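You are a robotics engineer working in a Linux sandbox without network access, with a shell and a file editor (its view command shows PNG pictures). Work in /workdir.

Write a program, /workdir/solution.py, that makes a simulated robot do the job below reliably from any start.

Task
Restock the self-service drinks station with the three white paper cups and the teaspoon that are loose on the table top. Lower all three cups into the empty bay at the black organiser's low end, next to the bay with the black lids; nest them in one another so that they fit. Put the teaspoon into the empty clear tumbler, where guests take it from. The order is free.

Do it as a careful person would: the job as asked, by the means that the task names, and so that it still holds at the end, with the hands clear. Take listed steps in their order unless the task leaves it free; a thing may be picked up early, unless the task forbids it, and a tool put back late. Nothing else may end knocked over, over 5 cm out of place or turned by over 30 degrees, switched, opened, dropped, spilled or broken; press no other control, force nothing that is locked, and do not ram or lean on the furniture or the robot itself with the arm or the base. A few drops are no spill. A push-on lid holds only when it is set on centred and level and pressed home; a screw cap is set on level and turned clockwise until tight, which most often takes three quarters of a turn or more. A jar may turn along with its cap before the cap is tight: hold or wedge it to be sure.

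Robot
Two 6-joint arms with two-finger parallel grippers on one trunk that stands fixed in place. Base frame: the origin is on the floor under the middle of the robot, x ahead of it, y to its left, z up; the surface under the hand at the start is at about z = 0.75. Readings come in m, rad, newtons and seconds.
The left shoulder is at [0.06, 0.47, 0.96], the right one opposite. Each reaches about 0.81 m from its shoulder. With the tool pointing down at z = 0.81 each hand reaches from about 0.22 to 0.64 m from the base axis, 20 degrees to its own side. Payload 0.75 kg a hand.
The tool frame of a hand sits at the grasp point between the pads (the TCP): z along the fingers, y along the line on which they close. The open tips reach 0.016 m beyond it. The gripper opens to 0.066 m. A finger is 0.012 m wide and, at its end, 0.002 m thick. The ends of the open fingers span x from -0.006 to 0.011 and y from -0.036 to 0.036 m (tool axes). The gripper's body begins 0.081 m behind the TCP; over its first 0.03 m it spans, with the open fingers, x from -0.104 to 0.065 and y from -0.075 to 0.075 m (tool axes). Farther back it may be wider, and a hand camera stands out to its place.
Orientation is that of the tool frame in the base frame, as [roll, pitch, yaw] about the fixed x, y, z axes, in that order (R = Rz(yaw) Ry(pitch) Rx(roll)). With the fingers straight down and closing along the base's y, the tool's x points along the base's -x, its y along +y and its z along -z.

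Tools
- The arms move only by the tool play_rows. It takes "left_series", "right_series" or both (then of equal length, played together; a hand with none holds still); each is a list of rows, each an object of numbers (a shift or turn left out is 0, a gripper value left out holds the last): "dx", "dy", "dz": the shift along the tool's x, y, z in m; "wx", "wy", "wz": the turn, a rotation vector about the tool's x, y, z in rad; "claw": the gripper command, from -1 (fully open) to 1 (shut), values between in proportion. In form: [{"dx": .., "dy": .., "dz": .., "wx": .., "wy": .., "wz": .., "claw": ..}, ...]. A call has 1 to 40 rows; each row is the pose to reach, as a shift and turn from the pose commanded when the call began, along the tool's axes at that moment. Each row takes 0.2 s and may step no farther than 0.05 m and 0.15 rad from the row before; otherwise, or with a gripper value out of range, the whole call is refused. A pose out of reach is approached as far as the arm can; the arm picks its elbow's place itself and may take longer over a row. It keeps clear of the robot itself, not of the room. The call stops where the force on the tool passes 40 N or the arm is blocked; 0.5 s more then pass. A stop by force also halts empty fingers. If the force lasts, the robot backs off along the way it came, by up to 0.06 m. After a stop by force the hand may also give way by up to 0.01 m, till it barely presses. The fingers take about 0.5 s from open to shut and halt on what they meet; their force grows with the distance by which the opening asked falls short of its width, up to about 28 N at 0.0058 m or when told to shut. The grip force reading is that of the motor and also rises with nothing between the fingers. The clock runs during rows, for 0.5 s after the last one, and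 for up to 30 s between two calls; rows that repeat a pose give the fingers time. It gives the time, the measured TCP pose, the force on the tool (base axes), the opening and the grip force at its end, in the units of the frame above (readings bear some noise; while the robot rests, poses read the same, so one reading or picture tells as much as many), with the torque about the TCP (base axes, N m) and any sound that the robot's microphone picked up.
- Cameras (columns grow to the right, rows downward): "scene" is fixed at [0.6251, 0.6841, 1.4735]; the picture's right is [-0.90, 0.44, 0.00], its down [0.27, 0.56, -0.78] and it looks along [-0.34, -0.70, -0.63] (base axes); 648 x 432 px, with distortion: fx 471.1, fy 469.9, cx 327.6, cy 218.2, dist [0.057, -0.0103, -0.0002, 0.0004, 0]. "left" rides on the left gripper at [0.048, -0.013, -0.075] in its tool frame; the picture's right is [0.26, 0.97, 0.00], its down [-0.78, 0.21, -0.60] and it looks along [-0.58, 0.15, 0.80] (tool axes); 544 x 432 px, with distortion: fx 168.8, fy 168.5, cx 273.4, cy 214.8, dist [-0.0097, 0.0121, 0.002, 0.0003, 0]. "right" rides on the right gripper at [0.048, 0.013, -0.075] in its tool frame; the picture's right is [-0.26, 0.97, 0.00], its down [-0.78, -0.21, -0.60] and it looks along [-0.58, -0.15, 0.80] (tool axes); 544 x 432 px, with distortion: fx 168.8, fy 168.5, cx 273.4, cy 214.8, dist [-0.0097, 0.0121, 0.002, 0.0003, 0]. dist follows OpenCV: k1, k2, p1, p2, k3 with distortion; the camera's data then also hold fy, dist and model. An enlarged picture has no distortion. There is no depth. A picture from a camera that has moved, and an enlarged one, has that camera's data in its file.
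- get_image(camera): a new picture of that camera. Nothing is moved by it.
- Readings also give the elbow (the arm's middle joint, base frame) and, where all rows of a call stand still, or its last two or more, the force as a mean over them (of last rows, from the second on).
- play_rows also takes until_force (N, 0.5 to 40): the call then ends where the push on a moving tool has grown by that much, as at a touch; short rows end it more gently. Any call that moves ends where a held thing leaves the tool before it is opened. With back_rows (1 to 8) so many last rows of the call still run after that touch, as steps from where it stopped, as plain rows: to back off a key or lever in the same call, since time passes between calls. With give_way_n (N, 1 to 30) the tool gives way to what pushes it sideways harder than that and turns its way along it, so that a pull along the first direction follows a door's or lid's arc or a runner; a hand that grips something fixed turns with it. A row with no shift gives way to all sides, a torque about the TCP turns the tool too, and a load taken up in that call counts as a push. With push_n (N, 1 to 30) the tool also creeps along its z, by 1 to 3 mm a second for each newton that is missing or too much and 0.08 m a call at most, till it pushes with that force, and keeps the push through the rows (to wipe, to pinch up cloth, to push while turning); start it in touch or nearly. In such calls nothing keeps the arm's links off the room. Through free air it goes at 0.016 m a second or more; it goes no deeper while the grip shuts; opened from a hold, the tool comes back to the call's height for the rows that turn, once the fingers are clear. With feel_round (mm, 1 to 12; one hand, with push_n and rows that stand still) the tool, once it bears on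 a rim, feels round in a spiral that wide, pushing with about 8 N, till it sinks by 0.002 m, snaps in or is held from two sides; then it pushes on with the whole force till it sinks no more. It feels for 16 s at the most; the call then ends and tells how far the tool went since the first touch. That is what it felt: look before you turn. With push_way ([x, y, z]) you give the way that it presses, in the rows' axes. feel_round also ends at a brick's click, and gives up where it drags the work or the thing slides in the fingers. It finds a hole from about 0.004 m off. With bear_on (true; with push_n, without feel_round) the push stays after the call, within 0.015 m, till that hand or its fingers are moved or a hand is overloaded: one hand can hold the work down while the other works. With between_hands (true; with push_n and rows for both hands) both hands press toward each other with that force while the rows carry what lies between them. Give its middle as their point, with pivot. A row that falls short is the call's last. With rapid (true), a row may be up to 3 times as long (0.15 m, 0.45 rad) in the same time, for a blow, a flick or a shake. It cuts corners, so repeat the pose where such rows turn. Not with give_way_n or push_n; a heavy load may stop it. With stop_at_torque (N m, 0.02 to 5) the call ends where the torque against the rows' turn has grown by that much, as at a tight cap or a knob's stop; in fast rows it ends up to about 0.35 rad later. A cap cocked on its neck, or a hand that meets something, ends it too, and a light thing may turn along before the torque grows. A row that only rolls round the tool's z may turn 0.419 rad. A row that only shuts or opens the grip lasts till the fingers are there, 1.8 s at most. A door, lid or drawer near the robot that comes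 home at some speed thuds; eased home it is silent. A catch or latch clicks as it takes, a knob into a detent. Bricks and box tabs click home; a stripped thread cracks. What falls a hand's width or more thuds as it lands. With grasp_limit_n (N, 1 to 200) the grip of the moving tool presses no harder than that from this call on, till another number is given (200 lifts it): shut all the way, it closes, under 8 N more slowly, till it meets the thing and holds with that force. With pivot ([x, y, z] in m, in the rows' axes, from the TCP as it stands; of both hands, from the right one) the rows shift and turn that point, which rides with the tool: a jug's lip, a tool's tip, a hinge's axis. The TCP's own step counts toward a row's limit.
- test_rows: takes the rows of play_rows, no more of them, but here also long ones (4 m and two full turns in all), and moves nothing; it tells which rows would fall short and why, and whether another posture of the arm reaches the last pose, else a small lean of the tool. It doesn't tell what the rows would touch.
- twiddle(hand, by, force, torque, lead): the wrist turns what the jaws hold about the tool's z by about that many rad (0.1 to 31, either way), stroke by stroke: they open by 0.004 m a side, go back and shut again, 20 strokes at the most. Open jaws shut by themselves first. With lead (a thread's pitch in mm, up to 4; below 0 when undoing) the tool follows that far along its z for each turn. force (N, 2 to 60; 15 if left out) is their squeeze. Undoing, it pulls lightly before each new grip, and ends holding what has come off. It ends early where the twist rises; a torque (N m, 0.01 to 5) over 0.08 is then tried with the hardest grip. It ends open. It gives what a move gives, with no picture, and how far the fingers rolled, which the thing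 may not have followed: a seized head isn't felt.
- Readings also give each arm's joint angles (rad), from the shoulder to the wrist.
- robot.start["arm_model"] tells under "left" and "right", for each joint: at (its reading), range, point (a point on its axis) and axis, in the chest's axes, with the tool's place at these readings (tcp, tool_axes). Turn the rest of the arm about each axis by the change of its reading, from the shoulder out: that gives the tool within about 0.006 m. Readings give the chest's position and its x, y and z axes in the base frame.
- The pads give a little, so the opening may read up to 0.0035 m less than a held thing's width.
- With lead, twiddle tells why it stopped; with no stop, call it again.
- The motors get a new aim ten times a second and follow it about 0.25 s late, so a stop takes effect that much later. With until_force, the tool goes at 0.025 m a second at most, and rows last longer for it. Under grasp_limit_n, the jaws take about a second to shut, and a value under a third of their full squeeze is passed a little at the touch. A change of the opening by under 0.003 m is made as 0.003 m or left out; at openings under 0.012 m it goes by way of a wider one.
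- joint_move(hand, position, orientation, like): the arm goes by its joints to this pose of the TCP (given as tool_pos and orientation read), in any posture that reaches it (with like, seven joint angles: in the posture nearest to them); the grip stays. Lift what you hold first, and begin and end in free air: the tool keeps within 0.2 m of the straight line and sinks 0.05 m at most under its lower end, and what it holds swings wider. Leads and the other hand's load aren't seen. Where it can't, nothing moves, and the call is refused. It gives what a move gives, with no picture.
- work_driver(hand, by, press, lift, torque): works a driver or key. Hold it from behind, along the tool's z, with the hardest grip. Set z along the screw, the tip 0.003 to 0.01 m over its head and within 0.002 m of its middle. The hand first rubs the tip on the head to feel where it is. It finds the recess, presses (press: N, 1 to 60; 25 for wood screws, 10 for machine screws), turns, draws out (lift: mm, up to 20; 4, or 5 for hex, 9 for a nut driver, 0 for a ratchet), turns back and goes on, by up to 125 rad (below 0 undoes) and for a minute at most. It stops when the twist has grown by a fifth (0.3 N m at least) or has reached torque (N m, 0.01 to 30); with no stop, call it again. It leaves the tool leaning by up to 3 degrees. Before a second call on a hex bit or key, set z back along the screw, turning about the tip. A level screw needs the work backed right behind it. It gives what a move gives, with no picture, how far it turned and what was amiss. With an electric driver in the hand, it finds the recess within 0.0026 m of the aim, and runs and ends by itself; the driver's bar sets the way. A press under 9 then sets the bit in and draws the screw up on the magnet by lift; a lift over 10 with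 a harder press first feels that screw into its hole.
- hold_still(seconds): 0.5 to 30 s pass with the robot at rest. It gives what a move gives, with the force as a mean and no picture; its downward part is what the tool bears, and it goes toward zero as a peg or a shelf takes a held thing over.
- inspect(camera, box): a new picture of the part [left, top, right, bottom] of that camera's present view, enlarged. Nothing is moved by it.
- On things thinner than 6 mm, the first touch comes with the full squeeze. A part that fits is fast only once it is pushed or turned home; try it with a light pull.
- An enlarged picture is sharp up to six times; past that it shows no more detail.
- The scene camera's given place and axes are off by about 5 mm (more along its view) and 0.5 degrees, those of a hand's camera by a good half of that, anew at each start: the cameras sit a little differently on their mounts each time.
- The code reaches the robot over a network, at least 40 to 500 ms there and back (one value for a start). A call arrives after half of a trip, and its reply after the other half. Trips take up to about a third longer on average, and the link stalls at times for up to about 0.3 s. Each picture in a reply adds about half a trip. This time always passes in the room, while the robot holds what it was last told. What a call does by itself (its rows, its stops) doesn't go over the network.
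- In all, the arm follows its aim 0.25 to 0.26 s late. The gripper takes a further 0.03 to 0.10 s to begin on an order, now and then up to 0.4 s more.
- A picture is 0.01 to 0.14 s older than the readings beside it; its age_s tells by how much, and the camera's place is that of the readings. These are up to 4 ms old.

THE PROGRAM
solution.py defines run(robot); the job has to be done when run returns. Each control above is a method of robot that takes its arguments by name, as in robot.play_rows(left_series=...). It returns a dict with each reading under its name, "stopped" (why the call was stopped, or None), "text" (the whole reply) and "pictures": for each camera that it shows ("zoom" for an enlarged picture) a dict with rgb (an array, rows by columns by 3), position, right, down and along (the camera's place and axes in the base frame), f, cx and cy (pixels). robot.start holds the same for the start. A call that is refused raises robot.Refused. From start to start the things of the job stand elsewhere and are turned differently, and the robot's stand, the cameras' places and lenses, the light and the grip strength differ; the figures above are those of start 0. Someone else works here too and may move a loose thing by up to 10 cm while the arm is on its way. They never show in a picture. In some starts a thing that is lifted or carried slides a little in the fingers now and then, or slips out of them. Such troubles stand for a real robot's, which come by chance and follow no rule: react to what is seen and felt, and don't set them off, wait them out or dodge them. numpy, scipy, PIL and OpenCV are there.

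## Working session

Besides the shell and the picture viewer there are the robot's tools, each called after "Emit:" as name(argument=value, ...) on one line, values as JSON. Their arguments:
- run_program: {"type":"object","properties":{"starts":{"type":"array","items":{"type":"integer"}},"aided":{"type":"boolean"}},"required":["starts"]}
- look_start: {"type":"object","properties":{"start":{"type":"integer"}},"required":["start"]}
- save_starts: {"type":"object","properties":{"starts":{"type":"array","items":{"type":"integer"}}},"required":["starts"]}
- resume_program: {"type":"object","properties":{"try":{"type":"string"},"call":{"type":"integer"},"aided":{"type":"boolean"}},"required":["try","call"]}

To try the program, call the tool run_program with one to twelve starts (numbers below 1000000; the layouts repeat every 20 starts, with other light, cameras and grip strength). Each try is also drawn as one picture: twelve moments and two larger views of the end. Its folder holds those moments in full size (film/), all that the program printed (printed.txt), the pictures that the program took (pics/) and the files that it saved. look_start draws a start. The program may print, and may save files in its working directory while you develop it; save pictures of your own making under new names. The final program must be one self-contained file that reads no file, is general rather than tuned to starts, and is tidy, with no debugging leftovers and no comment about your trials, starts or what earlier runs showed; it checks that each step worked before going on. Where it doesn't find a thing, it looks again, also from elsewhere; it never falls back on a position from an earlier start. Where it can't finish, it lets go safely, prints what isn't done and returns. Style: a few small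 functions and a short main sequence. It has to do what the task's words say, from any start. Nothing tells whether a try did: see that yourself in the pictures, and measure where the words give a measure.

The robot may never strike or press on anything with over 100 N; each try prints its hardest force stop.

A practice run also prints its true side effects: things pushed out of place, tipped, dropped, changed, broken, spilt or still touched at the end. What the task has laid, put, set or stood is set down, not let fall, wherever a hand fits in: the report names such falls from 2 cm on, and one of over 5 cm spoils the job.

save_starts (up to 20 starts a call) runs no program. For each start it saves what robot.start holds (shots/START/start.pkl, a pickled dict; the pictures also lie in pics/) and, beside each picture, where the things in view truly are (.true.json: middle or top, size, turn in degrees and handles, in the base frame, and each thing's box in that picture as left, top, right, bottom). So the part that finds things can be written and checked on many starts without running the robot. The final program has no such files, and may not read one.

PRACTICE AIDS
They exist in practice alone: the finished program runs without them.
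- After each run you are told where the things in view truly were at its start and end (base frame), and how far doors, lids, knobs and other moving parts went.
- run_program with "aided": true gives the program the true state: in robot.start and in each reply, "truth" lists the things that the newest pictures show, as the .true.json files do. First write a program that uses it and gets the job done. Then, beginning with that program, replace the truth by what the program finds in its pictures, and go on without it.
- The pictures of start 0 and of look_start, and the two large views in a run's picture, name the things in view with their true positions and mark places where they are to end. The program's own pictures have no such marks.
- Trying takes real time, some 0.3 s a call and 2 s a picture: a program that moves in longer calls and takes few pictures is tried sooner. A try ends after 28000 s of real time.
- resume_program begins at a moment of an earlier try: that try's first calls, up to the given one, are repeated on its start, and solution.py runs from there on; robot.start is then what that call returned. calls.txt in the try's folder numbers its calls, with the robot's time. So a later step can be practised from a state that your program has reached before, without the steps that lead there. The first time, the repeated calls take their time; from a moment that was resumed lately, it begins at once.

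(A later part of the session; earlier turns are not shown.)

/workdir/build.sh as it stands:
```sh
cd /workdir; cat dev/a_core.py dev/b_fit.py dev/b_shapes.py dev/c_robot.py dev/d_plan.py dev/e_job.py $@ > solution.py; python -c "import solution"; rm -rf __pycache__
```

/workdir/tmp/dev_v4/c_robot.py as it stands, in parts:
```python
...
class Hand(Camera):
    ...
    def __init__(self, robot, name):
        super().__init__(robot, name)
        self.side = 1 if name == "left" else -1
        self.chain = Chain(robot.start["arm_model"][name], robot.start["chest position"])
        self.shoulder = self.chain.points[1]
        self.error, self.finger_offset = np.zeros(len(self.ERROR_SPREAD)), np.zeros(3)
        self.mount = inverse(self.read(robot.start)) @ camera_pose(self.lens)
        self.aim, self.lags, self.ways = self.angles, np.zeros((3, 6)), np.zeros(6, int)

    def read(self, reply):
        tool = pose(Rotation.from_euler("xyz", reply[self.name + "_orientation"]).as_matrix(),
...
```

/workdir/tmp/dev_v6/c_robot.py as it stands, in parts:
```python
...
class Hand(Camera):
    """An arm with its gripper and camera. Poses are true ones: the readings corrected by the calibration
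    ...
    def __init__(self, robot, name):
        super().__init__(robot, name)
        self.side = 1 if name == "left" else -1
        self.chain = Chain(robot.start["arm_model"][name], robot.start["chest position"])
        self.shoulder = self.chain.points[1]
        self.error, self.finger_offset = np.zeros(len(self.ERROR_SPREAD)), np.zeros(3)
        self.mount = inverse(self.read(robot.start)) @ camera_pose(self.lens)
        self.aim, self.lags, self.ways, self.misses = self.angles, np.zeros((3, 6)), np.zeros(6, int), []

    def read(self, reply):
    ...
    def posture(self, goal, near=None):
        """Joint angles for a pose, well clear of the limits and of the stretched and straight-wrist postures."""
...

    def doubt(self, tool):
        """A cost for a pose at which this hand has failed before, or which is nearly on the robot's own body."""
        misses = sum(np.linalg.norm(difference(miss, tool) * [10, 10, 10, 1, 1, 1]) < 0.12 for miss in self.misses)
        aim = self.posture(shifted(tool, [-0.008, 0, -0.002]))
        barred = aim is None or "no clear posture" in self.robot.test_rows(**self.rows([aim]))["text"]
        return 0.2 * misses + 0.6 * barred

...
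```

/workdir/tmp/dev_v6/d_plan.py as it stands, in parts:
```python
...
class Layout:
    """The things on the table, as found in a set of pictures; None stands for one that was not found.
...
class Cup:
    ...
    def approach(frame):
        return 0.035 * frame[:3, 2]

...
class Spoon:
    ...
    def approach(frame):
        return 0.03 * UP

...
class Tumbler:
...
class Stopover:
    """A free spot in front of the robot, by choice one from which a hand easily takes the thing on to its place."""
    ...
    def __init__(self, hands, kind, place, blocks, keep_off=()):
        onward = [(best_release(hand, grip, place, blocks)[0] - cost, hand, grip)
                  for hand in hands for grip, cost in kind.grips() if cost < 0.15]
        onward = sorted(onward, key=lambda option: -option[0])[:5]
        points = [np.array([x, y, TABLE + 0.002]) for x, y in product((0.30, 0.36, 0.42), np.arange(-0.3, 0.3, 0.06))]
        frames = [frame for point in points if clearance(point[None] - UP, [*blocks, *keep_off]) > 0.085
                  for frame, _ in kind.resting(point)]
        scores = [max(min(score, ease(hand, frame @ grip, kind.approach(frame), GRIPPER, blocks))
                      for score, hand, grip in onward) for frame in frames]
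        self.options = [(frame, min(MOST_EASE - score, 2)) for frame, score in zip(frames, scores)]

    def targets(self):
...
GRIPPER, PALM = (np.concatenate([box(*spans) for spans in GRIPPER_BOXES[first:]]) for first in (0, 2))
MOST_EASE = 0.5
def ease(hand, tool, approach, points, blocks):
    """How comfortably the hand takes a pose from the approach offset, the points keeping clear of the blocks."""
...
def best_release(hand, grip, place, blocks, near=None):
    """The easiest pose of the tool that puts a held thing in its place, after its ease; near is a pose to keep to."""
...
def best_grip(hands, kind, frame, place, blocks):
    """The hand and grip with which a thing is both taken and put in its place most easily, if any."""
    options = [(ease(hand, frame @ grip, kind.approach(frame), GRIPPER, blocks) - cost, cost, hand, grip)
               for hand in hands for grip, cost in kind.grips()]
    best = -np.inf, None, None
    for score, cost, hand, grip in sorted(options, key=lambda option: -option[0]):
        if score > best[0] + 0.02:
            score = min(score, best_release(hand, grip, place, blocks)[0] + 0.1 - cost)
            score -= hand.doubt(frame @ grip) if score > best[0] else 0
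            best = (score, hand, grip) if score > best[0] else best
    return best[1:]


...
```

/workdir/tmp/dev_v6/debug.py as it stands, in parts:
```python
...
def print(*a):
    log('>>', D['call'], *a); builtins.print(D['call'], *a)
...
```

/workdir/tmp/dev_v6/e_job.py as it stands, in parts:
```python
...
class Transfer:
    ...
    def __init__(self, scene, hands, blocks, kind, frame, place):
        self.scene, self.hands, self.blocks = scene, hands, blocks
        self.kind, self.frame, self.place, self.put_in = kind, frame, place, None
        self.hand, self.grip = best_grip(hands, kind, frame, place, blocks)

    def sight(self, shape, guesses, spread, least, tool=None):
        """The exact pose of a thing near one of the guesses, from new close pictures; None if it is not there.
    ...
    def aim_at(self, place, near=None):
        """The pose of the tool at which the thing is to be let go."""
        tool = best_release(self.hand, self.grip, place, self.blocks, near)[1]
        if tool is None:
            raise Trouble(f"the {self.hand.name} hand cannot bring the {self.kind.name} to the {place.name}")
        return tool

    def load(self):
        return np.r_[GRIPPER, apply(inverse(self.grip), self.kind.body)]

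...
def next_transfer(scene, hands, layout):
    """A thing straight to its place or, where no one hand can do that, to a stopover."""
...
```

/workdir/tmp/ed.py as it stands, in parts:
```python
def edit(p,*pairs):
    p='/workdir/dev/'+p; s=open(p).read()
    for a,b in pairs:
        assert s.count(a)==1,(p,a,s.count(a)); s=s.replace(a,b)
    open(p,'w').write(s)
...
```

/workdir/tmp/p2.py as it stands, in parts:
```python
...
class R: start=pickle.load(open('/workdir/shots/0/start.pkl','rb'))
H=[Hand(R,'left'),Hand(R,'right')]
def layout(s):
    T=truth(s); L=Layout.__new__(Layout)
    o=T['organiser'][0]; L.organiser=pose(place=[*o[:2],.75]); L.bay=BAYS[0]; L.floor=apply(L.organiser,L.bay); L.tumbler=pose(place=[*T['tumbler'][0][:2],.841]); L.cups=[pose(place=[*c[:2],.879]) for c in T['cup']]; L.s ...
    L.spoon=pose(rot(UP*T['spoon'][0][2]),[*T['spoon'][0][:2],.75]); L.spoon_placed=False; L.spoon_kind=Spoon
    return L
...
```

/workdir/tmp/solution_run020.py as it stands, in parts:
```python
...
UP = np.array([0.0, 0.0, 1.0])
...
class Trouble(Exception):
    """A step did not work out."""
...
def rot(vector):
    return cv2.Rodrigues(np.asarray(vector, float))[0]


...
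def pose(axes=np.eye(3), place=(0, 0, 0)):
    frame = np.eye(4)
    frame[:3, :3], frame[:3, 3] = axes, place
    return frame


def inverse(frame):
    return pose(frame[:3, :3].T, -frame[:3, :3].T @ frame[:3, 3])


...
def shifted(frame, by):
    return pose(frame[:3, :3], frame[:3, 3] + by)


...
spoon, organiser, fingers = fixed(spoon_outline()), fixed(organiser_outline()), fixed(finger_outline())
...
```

```bash
cd /workdir/tmp; python - <<'EOF'
from ed import *
edit('d_plan.py',
("""        scores = [max(min(score, ease(hand, frame @ grip, kind.approach(frame), GRIPPER, blocks))
                      for score, hand, grip in onward) for frame in frames]
        self.options = [(frame, min(MOST_EASE - score, 2)) for frame, score in zip(frames, scores)]
""","""        scores = np.maximum([max(min(score, ease(hand, frame @ grip, kind.approach(frame), GRIPPER, blocks))
                                 for score, hand, grip in onward) for frame in frames], -0.5)
        self.options = [(frame, 2.5 * (scores.max() - score)) for frame, score in zip(frames, scores)]
"""),
("""            score -= hand.doubt(frame @ grip) if score > best[0] else 0
""","""            score -= hand.doubt(frame, grip) if score > best[0] else 0
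"""))
edit('c_robot.py',
("""        self.aim, self.lags, self.ways, self.misses = self.angles, np.zeros((3, 6)), np.zeros(6, int), []
""","""        self.aim, self.lags, self.ways = self.angles, np.zeros((3, 6)), np.zeros(6, int)
        self.misses, self.dead_ends = [], []
"""),
('''    def doubt(self, tool):
        """A cost for a pose at which this hand has failed before, or which is nearly on the robot's own body."""
''','''    def doubt(self, frame, grip):
        """A cost for a grip on the thing at that frame: if this hand has missed it there before, if it has not
        reached the thing's place with a grip at that angle, or if it is nearly on the robot's own body."""
        tool = frame @ grip
'''),
("""        aim = self.posture(shifted(tool, [-0.008, 0, -0.002]))
""","""        dead_ends = sum(np.allclose(other[:3, :3], grip[:3, :3]) for other in self.dead_ends)
        aim = self.posture(shifted(tool, [-0.008, 0, -0.002]))
"""),
("return 0.2 * misses + 0.6 * barred","return 0.2 * misses + 0.1 * dead_ends + 0.6 * barred"))
edit('e_job.py',
("""        self.hand, self.grip = best_grip(hands, kind, frame, place, blocks)
""","""        self.hand, self.grip = best_grip(hands, kind, frame, place, blocks)
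        self.planned_grip = self.grip
"""),
("""        if tool is None:
            raise Trouble(f"the {self.hand.name} hand cannot""","""        if tool is None:
            self.hand.dead_ends.append(self.planned_grip)
            raise Trouble(f"the {self.hand.name} hand cannot"""))
EOF
cd ..; sh build.sh; cd tmp; head -12 ld2.py; cat > p5.py <<'EOF'
from p2 import *
import sys
class T:
    def test_rows(self,**k): return dict(text='')
R.start=pickle.load(open('/workdir/shots/47/start.pkl','rb'))
H[:]=[Hand(R,'left'),Hand(R,'right')]
cal=pickle.load(open('/workdir/runs/023_start47/cal.pk','rb'))
for h,(e,f) in zip(H,cal[1:]): h.error,h.finger_offset,h.robot=e,f,T()
L=Layout.__new__(Layout); L.__dict__.update(pickle.load(open('/workdir/runs/023_start47/layout.pk','rb'))); L.spoon_kind=Spoon
L.spoon=pose(rot(UP*np.radians(-171)),[.299,.142,.75])
sw=float(sys.argv[1])
for k in range(5):
    X=next_transfer(None,H,L); h=X.hand
    print(k,h.name,X.place.name,X.grip[:3,2],'q',h.posture(L.spoon@X.grip),flush=True)
    X.grip=X.grip@pose(rot([0,sw,0]))
    try:
        if X.place.frame is not None:
            X.aim_at(X.place); print('in'); break
        St,B=X.place,X.blocks
    except Trouble as e:
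        h.dead_ends.append(X.planned_grip)
        keep=[(L.tumbler,[0,0],.14)]; St=Stopover(H,Spoon,Tumbler(L),X.blocks,keep); B=X.blocks+keep
    sc,t=best_release(h,X.grip,St,B); e=t@inverse(X.grip); print('  aside',e[:3,3],np.degrees(np.arctan2(e[1,0],e[0,0])),sc,h.posture(t),flush=True)
    L.spoon=pose(e[:3,:3],[*e[:2,3],.75])
EOF
python p5.py 0.08 > p5a.txt 2>&1 & python p5.py -0.08 > p5b.txt 2>&1; wait; cat p5a.txt p5b.txt
```

```text
import sys,pickle,os
src=''.join(open('/workdir/dev/'+f).read() for f in sorted(os.listdir('/workdir/dev')) if f[1]=='_' and f.endswith('.py'))
exec(compile(src,'all','exec'))
np.set_printoptions(suppress=True,precision=2,linewidth=180)
def mk(d):
    return View(dict(rgb=d['rgb'],f=d['focus'][0],fy=d['focus'][1],cx=d['centre'][0],cy=d['centre'][1],dist=d['dist']),lambda c=d['cam']:c)
def draw(v,polys,k=1,gamma=0.6,col=(0,255,0),dots=False,im=None):
    if im is None: im=cv2.resize((255*(v.rgb[...,::-1]/255)**gamma).astype(np.uint8),None,fx=k,fy=k,interpolation=cv2.INTER_CUBIC)
    for P in polys:
        uv=(v.project(np.array(P,float))+0.5)*k-0.5
        if dots:
            for u in uv:
0 left tumbler [ 0.15 -0.   -0.99] q [0.81 0.6  1.74 0.2  0.86 0.84]
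in
0 left tumbler [ 0.15 -0.   -0.99] q [0.81 0.6  1.74 0.2  0.86 0.84]
in
```

```bash
cd /workdir/tmp; sed -i "s/            X.aim_at(X.place); print('in'); break/            if h.name=='left': h.dead_ends.append(X.planned_grip); raise Trouble()\n            X.aim_at(X.place); print('in'); break/" p5.py; python p5.py 0.08 > p5a.txt 2>&1 & python p5.py -0.08 > p5b.txt 2>&1; wait; cat p5a.txt p5b.txt; cd ..; grep -n joint runs/020_start47/calls.txt | head -20
```

```text
0 left tumbler [ 0.15 -0.   -0.99] q [0.81 0.6  1.74 0.2  0.86 0.84]
  aside [0.3  0.12 0.75] 90.0 0.4407342885740131 [ 1.04  0.73  1.48 -0.09  1.1  -0.48]
1 right tumbler [ 0.43 -0.   -0.9 ] q [1.09 0.89 1.22 0.38 0.62 2.38]
in
0 left tumbler [ 0.15 -0.   -0.99] q [0.81 0.6  1.74 0.2  0.86 0.84]
  aside [0.3  0.12 0.75] 90.0 0.482991318515376 [ 1.01  0.65  1.62 -0.01  0.9  -0.55]
1 right tumbler [ 0.43 -0.   -0.9 ] q [1.09 0.89 1.22 0.38 0.62 2.38]
in
1:1 2.9 s joint_move
2:2 6.1 s joint_move
29:29 68.1 s joint_move
48:48 128.7 s joint_move
69:69 199.8 s joint_move
82:82 242.1 s joint_move
118:118 350.9 s joint_move
139:139 395.0 s joint_move
152:152 437.4 s joint_move
188:188 546.5 s joint_move
209:209 590.6 s joint_move
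222:222 632.6 s joint_move
260:260 750.6 s joint_move
281:281 795.2 s joint_move
294:294 837.7 s joint_move
331:331 1012.9 s joint_move
352:352 1057.1 s joint_move
365:365 1099.5 s joint_move
400:400 1259.2 s joint_move
421:421 1303.9 s joint_move
```

```bash
cd /workdir; sh build.sh dev/debug.py dev/res.py; for s in 49 51 41; do echo == $s; awk 'NR>288 && NR<345 {printf "%s:%s:%s ", $1,$2,substr($4,1,4)}' runs/020_start$s/calls.txt; echo; done
```

```text
== 49
289:948.1:play 290:955.2:play 291:959.6:play 292:959.8:insp 293:960.3:insp 294:964.3:play 295:964.5:insp 296:964.9:insp 297:966.9:play 298:968.6:play 299:970.2:play 300:971.9:play 301:974.1:play 302:974.4:insp 303:974.8:insp 304:977.8:play 305:986.8:play 306:989.9:play 307:996.9:play 308:1003.9:play 309:1008.6:play 310:1009.6:join 311:1009.9:insp 312:1010.3:insp 313:1010.7:insp 314:1011.0:insp 315:1011.5:insp 316:1011.9:insp 317:1019.0:play 318:1023.0:play 319:1023.2:insp 320:1028.2:play 321:1028.5:insp 322:1032.6:play 323:1032.8:insp 324:1036.8:play 325:1037.0:insp 326:1044.2:play 327:1051.2:play 328:1055.8:play 329:1056.8:join 330:1063.8:play 331:1068.0:play 332:1068.3:insp 333:1073.1:play 334:1073.4:insp 335:1077.3:play 336:1077.5:insp 337:1081.5:play 338:1081.7:insp 339:1088.9:play 340:1095.9:play 341:1100.3:play 342:1101.3:join 343:1131.6:test 344:1140.1:play 
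== 51
289:833.5:insp 290:837.5:play 291:837.6:insp 292:841.1:play 293:841.2:insp 294:848.1:play 295:855.0:play 296:858.8:play 297:859.7:join 298:889.8:test 299:894.5:test 300:903.6:play 301:910.5:play 302:914.3:play 303:914.5:insp 304:914.6:insp 305:918.5:play 306:918.7:insp 307:918.9:insp 308:920.4:play 309:921.9:play 310:923.5:play 311:925.2:play 312:927.2:play 313:927.3:insp 314:927.5:insp 315:935.0:play 316:939.5:play 317:946.5:play 318:953.4:play 319:957.0:play 320:957.9:join 321:958.0:insp 322:958.2:insp 323:958.4:insp 324:958.6:insp 325:958.8:insp 326:959.0:insp 327:959.2:insp 328:959.4:insp 329:966.3:play 330:970.2:play 331:970.3:insp 332:974.8:play 333:974.9:insp 334:978.9:play 335:979.0:insp 336:982.6:play 337:982.7:insp 338:989.6:play 339:996.5:play 340:1000.7:play 341:1001.6:join 342:1008.4:play 343:1012.3:play 344:1012.4:insp 
== 41
289:834.6:play 290:839.1:play 291:840.0:join 292:847.0:play 293:851.4:play 294:851.6:insp 295:856.3:play 296:856.5:insp 297:860.4:play 298:860.6:insp 299:864.5:play 300:864.8:insp 301:871.9:play 302:878.9:play 303:883.5:play 304:884.4:join 305:914.7:test 306:918.4:test 307:925.2:test 308:936.9:play 309:943.9:play 310:948.2:play 311:948.5:insp 312:948.8:insp 313:952.8:play 314:953.0:insp 315:953.4:insp 316:955.3:play 317:956.9:play 318:958.4:play 319:960.2:play 320:962.3:play 321:962.6:insp 322:963.0:insp 323:966.1:play 324:971.8:play 325:978.8:play 326:985.8:play 327:989.5:play 328:990.5:join 329:990.7:insp 330:991.2:insp 331:991.6:insp 332:991.9:insp 333:992.3:insp 334:992.6:insp 335:993.0:insp 336:993.4:insp 337:993.8:insp 338:1000.9:play 339:1004.8:play 340:1005.1:insp 341:1010.0:play 342:1010.2:insp 343:1014.1:play 344:1014.3:insp 
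```

View /workdir/runs/020_start49/film.png

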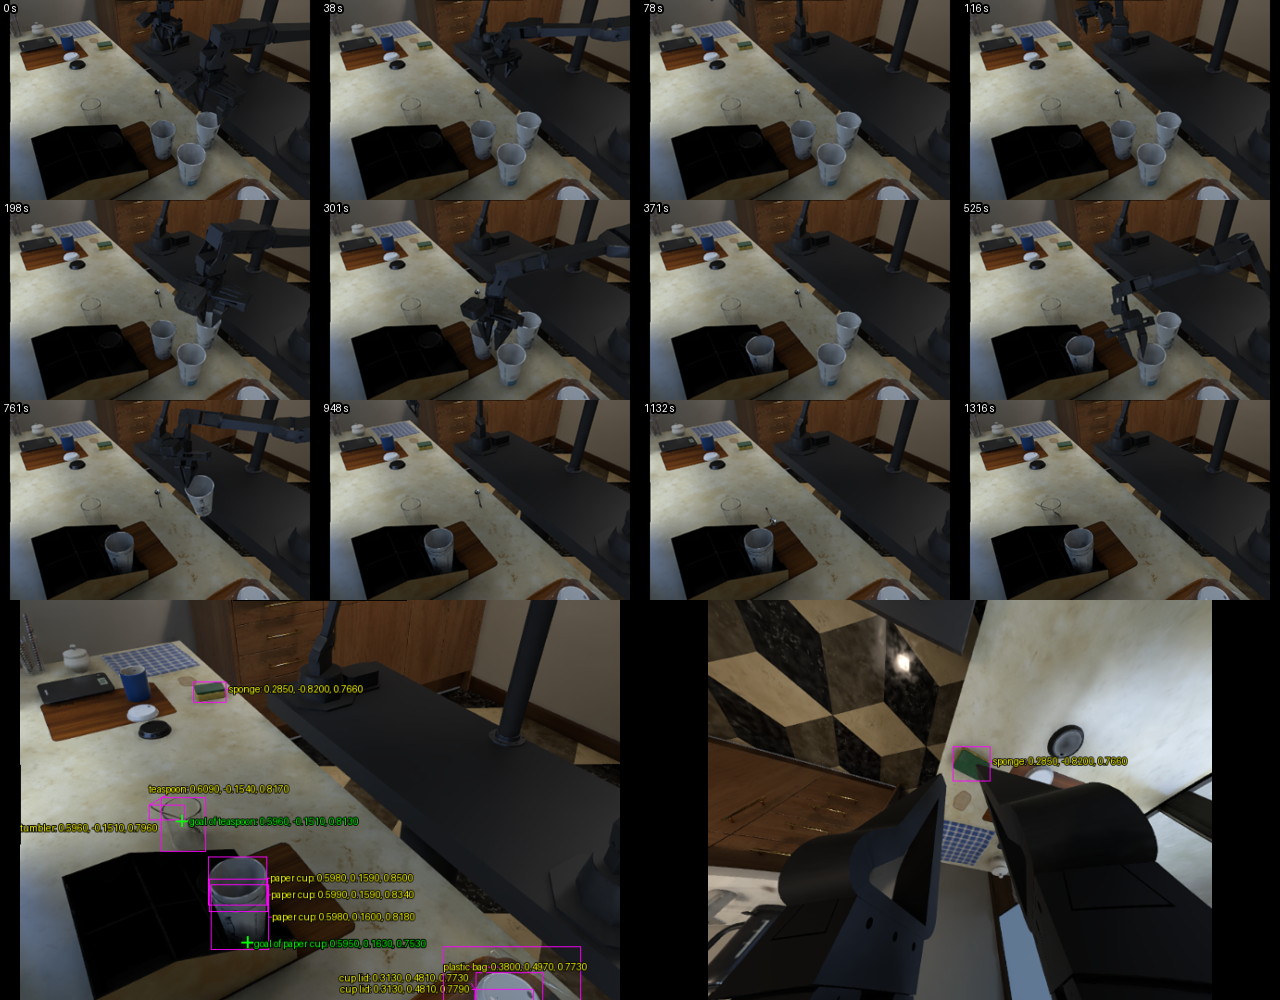

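Emit:
resume_program(try="020_start47", call=294, aided=true)

```text
start 47: the program ran to its end; ended at 1310 s after 160 calls; force stops 0; side effects: none; picture: runs/024_start47/film.png
truly, at the start (base frame, m): paper cup middle [0.46, 0.2, 0.815], turned -100.0 degrees; front left organiser bay top [0.596, 0.213, 0.753], turned -90.0 degrees; paper cup middle [0.418, 0.333, 0.815], turned -63.0 degrees; paper cup middle [0.289, 0.234, 0.815], turned -166.0 degrees; teaspoon middle [0.299, 0.142, 0.757], turned -171.0 degrees; tumbler middle [0.565, -0.047, 0.796], turned 40.0 degrees; cup lid middle [0.596, 0.087, 0.791], turned 120.0 degrees; cup lid middle [0.596, 0.087, 0.785], turned 30.0 degrees; cup lid middle [0.596, 0.087, 0.779], turned -60.0 degrees
truly, at the end (base frame, m): paper cup middle [0.594, 0.214, 0.818], turned -131.0 degrees; paper cup middle [0.594, 0.214, 0.834], turned -136.0 degrees; paper cup middle [0.594, 0.214, 0.85], turned 89.0 degrees; teaspoon middle [0.578, -0.048, 0.817], turned 169.0 degrees; tumbler middle [0.565, -0.047, 0.796], turned 40.0 degrees; sponge middle [0.285, -0.77, 0.766]; cup lid middle [0.313, 0.531, 0.779], turned -115.0 degrees; cup lid middle [0.313, 0.531, 0.773], turned 178.0 degrees; cup lid middle [0.313, 0.531, 0.767], turned 110.0 degrees; plastic bag middle [0.38, 0.547, 0.773]; cup lid middle [0.44, 0.559, 0.785], turned -48.0 degrees; cup lid middle [0.44, 0.559, 0.779], turned -115.0 degrees; wooden tray middle [0.378, 0.536, 0.758], turned -90.0 degrees; cup lid middle [0.44, 0.559, 0.773], turned 177.0 degrees; cup lid middle [0.44, 0.559, 0.767], turned 110.0 degrees
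156 Done.
```

```bash
cd /workdir; cut -c1-220 runs/024_start47/log.txt | grep -v truth; sh build.sh; diff tmp/solution_run020.py solution.py; awk 'length>120' solution.py | wc -l; grep -c -i -E "truth|pickle|Proxy" solution.py; python -m pyflakes solution.py 2>&1 | head
```

```text
matches [132, 203, 226, 164, 263, 84, 210, 157, 243, 210, 210, 279, 237, 273, 105, 196, 209, 153, 232, 90, 167, 148, 233, 213, 254, 271, 244, 306]
cal [-0.    -0.001  0.011  0.01   0.006 -0.001] [ 0.006  0.001  0.002 -0.036  0.026  0.024  0.001 -0.    -0.001] [ 0.016 -0.001  0.    -0.047  0.031  0.069 -0.001 -0.001  0.001]
[1] call 82 t 1074 cpu 39 cups stack [0.588 0.215 0.914] bay [0.591 0.215 0.753] tumbler [ 0.559 -0.046  0.841] spoon [0.292 0.143 0.75 ] Spoon scores [0.63 0.23] [0.9  0.23] [0.81 0.5 ] [0.76 0.39] [0.76 0.39] 
  plan teaspoon tumbler left q [0.826 0.59  1.763 0.206 0.849 0.851] tool z [ 0.149 -0.    -0.989] at [-0.019  0.     0.002] cpu 26
  [2] call 89 spoon d [ 2  1  0  0  0 -3] at [0.294 0.143 0.75 ] score [1.33] w 0.0216
  [3] call 92 spoon d [0 0 0 0 0 0] at [0.293 0.143 0.75 ] score [1.14] w 0.0216
  settled [-0.3  0.7  0.1  1.2  1.9  1.6]
  grip 0 call 96 w 0.0062 tool [0.318 0.147 0.766] q [0.824 0.592 1.76  0.201 0.853 0.851] F [-7.9, 9.8, 4.1] widths [0.0062]
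  [4] call 99 spoon d [  1   0   2  60 -14   4] at [0.291 0.145 0.769] score [0.57 0.48] w 0.0062
  [5] call 105 tumbler_rim d [0 0 0 0 0 0] at [ 0.56  -0.046  0.84 ] score [1.01] w 0.0062
  [6] call 107 spoon d [ 1  1 -1 23 25 31] at [ 0.576 -0.05   0.925] score [0.79 0.74] w 0.0062
  [7] call 111 spoon d [  1  -1   1 -13  -7 -58] at [ 0.577 -0.05   0.869] score [0.82 0.57] w 0.0062
  settled [ 0.9  0.7 -0.2 -1.3 -2.1  7.1]
  grip 0.022 call 115 w 0.0223 tool [ 0.564 -0.047  0.858] q [ 0.949  1.074  0.913 -1.498  0.591  1.786] F [-0.3, 1.7, 0.3] widths [0.0062, 0.0062, 0.0062, 0.0062, 0.0062, 0.0062, 0.0062, 0.0062, 0.0062, 0.0062]
[8] call 156 t 1310 cpu 69 cups stack [0.588 0.215 0.914] bay [0.591 0.215 0.753] tumbler [ 0.56  -0.046  0.841] spoon [ 0.579 -0.047  0.814] Spoon scores [0.64 0.22] [0.86 0.26] [0.82 0.49] [0.36 0.35] [0.78 0.77] [0.78
>> 156 Done.
546c546,547
<         self.aim, self.lags, self.ways, self.misses = self.angles, np.zeros((3, 6)), np.zeros(6, int), []
---
>         self.aim, self.lags, self.ways = self.angles, np.zeros((3, 6)), np.zeros(6, int)
>         self.misses, self.dead_ends = [], []
624,625c625,628
<     def doubt(self, tool):
<         """A cost for a pose at which this hand has failed before, or which is nearly on the robot's own body."""
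---
>     def doubt(self, frame, grip):
>         """A cost for a grip on the thing at that frame: if this hand has missed it there before, if it has not
>         reached the thing's place with a grip at that angle, or if it is nearly on the robot's own body."""
>         tool = frame @ grip
626a630
>         dead_ends = sum(np.allclose(other[:3, :3], grip[:3, :3]) for other in self.dead_ends)
629c633
<         return 0.2 * misses + 0.6 * barred
---
>         return 0.2 * misses + 0.1 * dead_ends + 0.6 * barred
965,967c969,971
<         scores = [max(min(score, ease(hand, frame @ grip, kind.approach(frame), GRIPPER, blocks))
<                       for score, hand, grip in onward) for frame in frames]
<         self.options = [(frame, min(MOST_EASE - score, 2)) for frame, score in zip(frames, scores)]
---
>         scores = np.maximum([max(min(score, ease(hand, frame @ grip, kind.approach(frame), GRIPPER, blocks))
>                                  for score, hand, grip in onward) for frame in frames], -0.5)
>         self.options = [(frame, 2.5 * (scores.max() - score)) for frame, score in zip(frames, scores)]
1015c1019
<             score -= hand.doubt(frame @ grip) if score > best[0] else 0
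---
>             score -= hand.doubt(frame, grip) if score > best[0] else 0
1068a1073
>         self.planned_grip = self.grip
1131a1137
>             self.hand.dead_ends.append(self.planned_grip)
0
0
python3.13: No module named pyflakes
```

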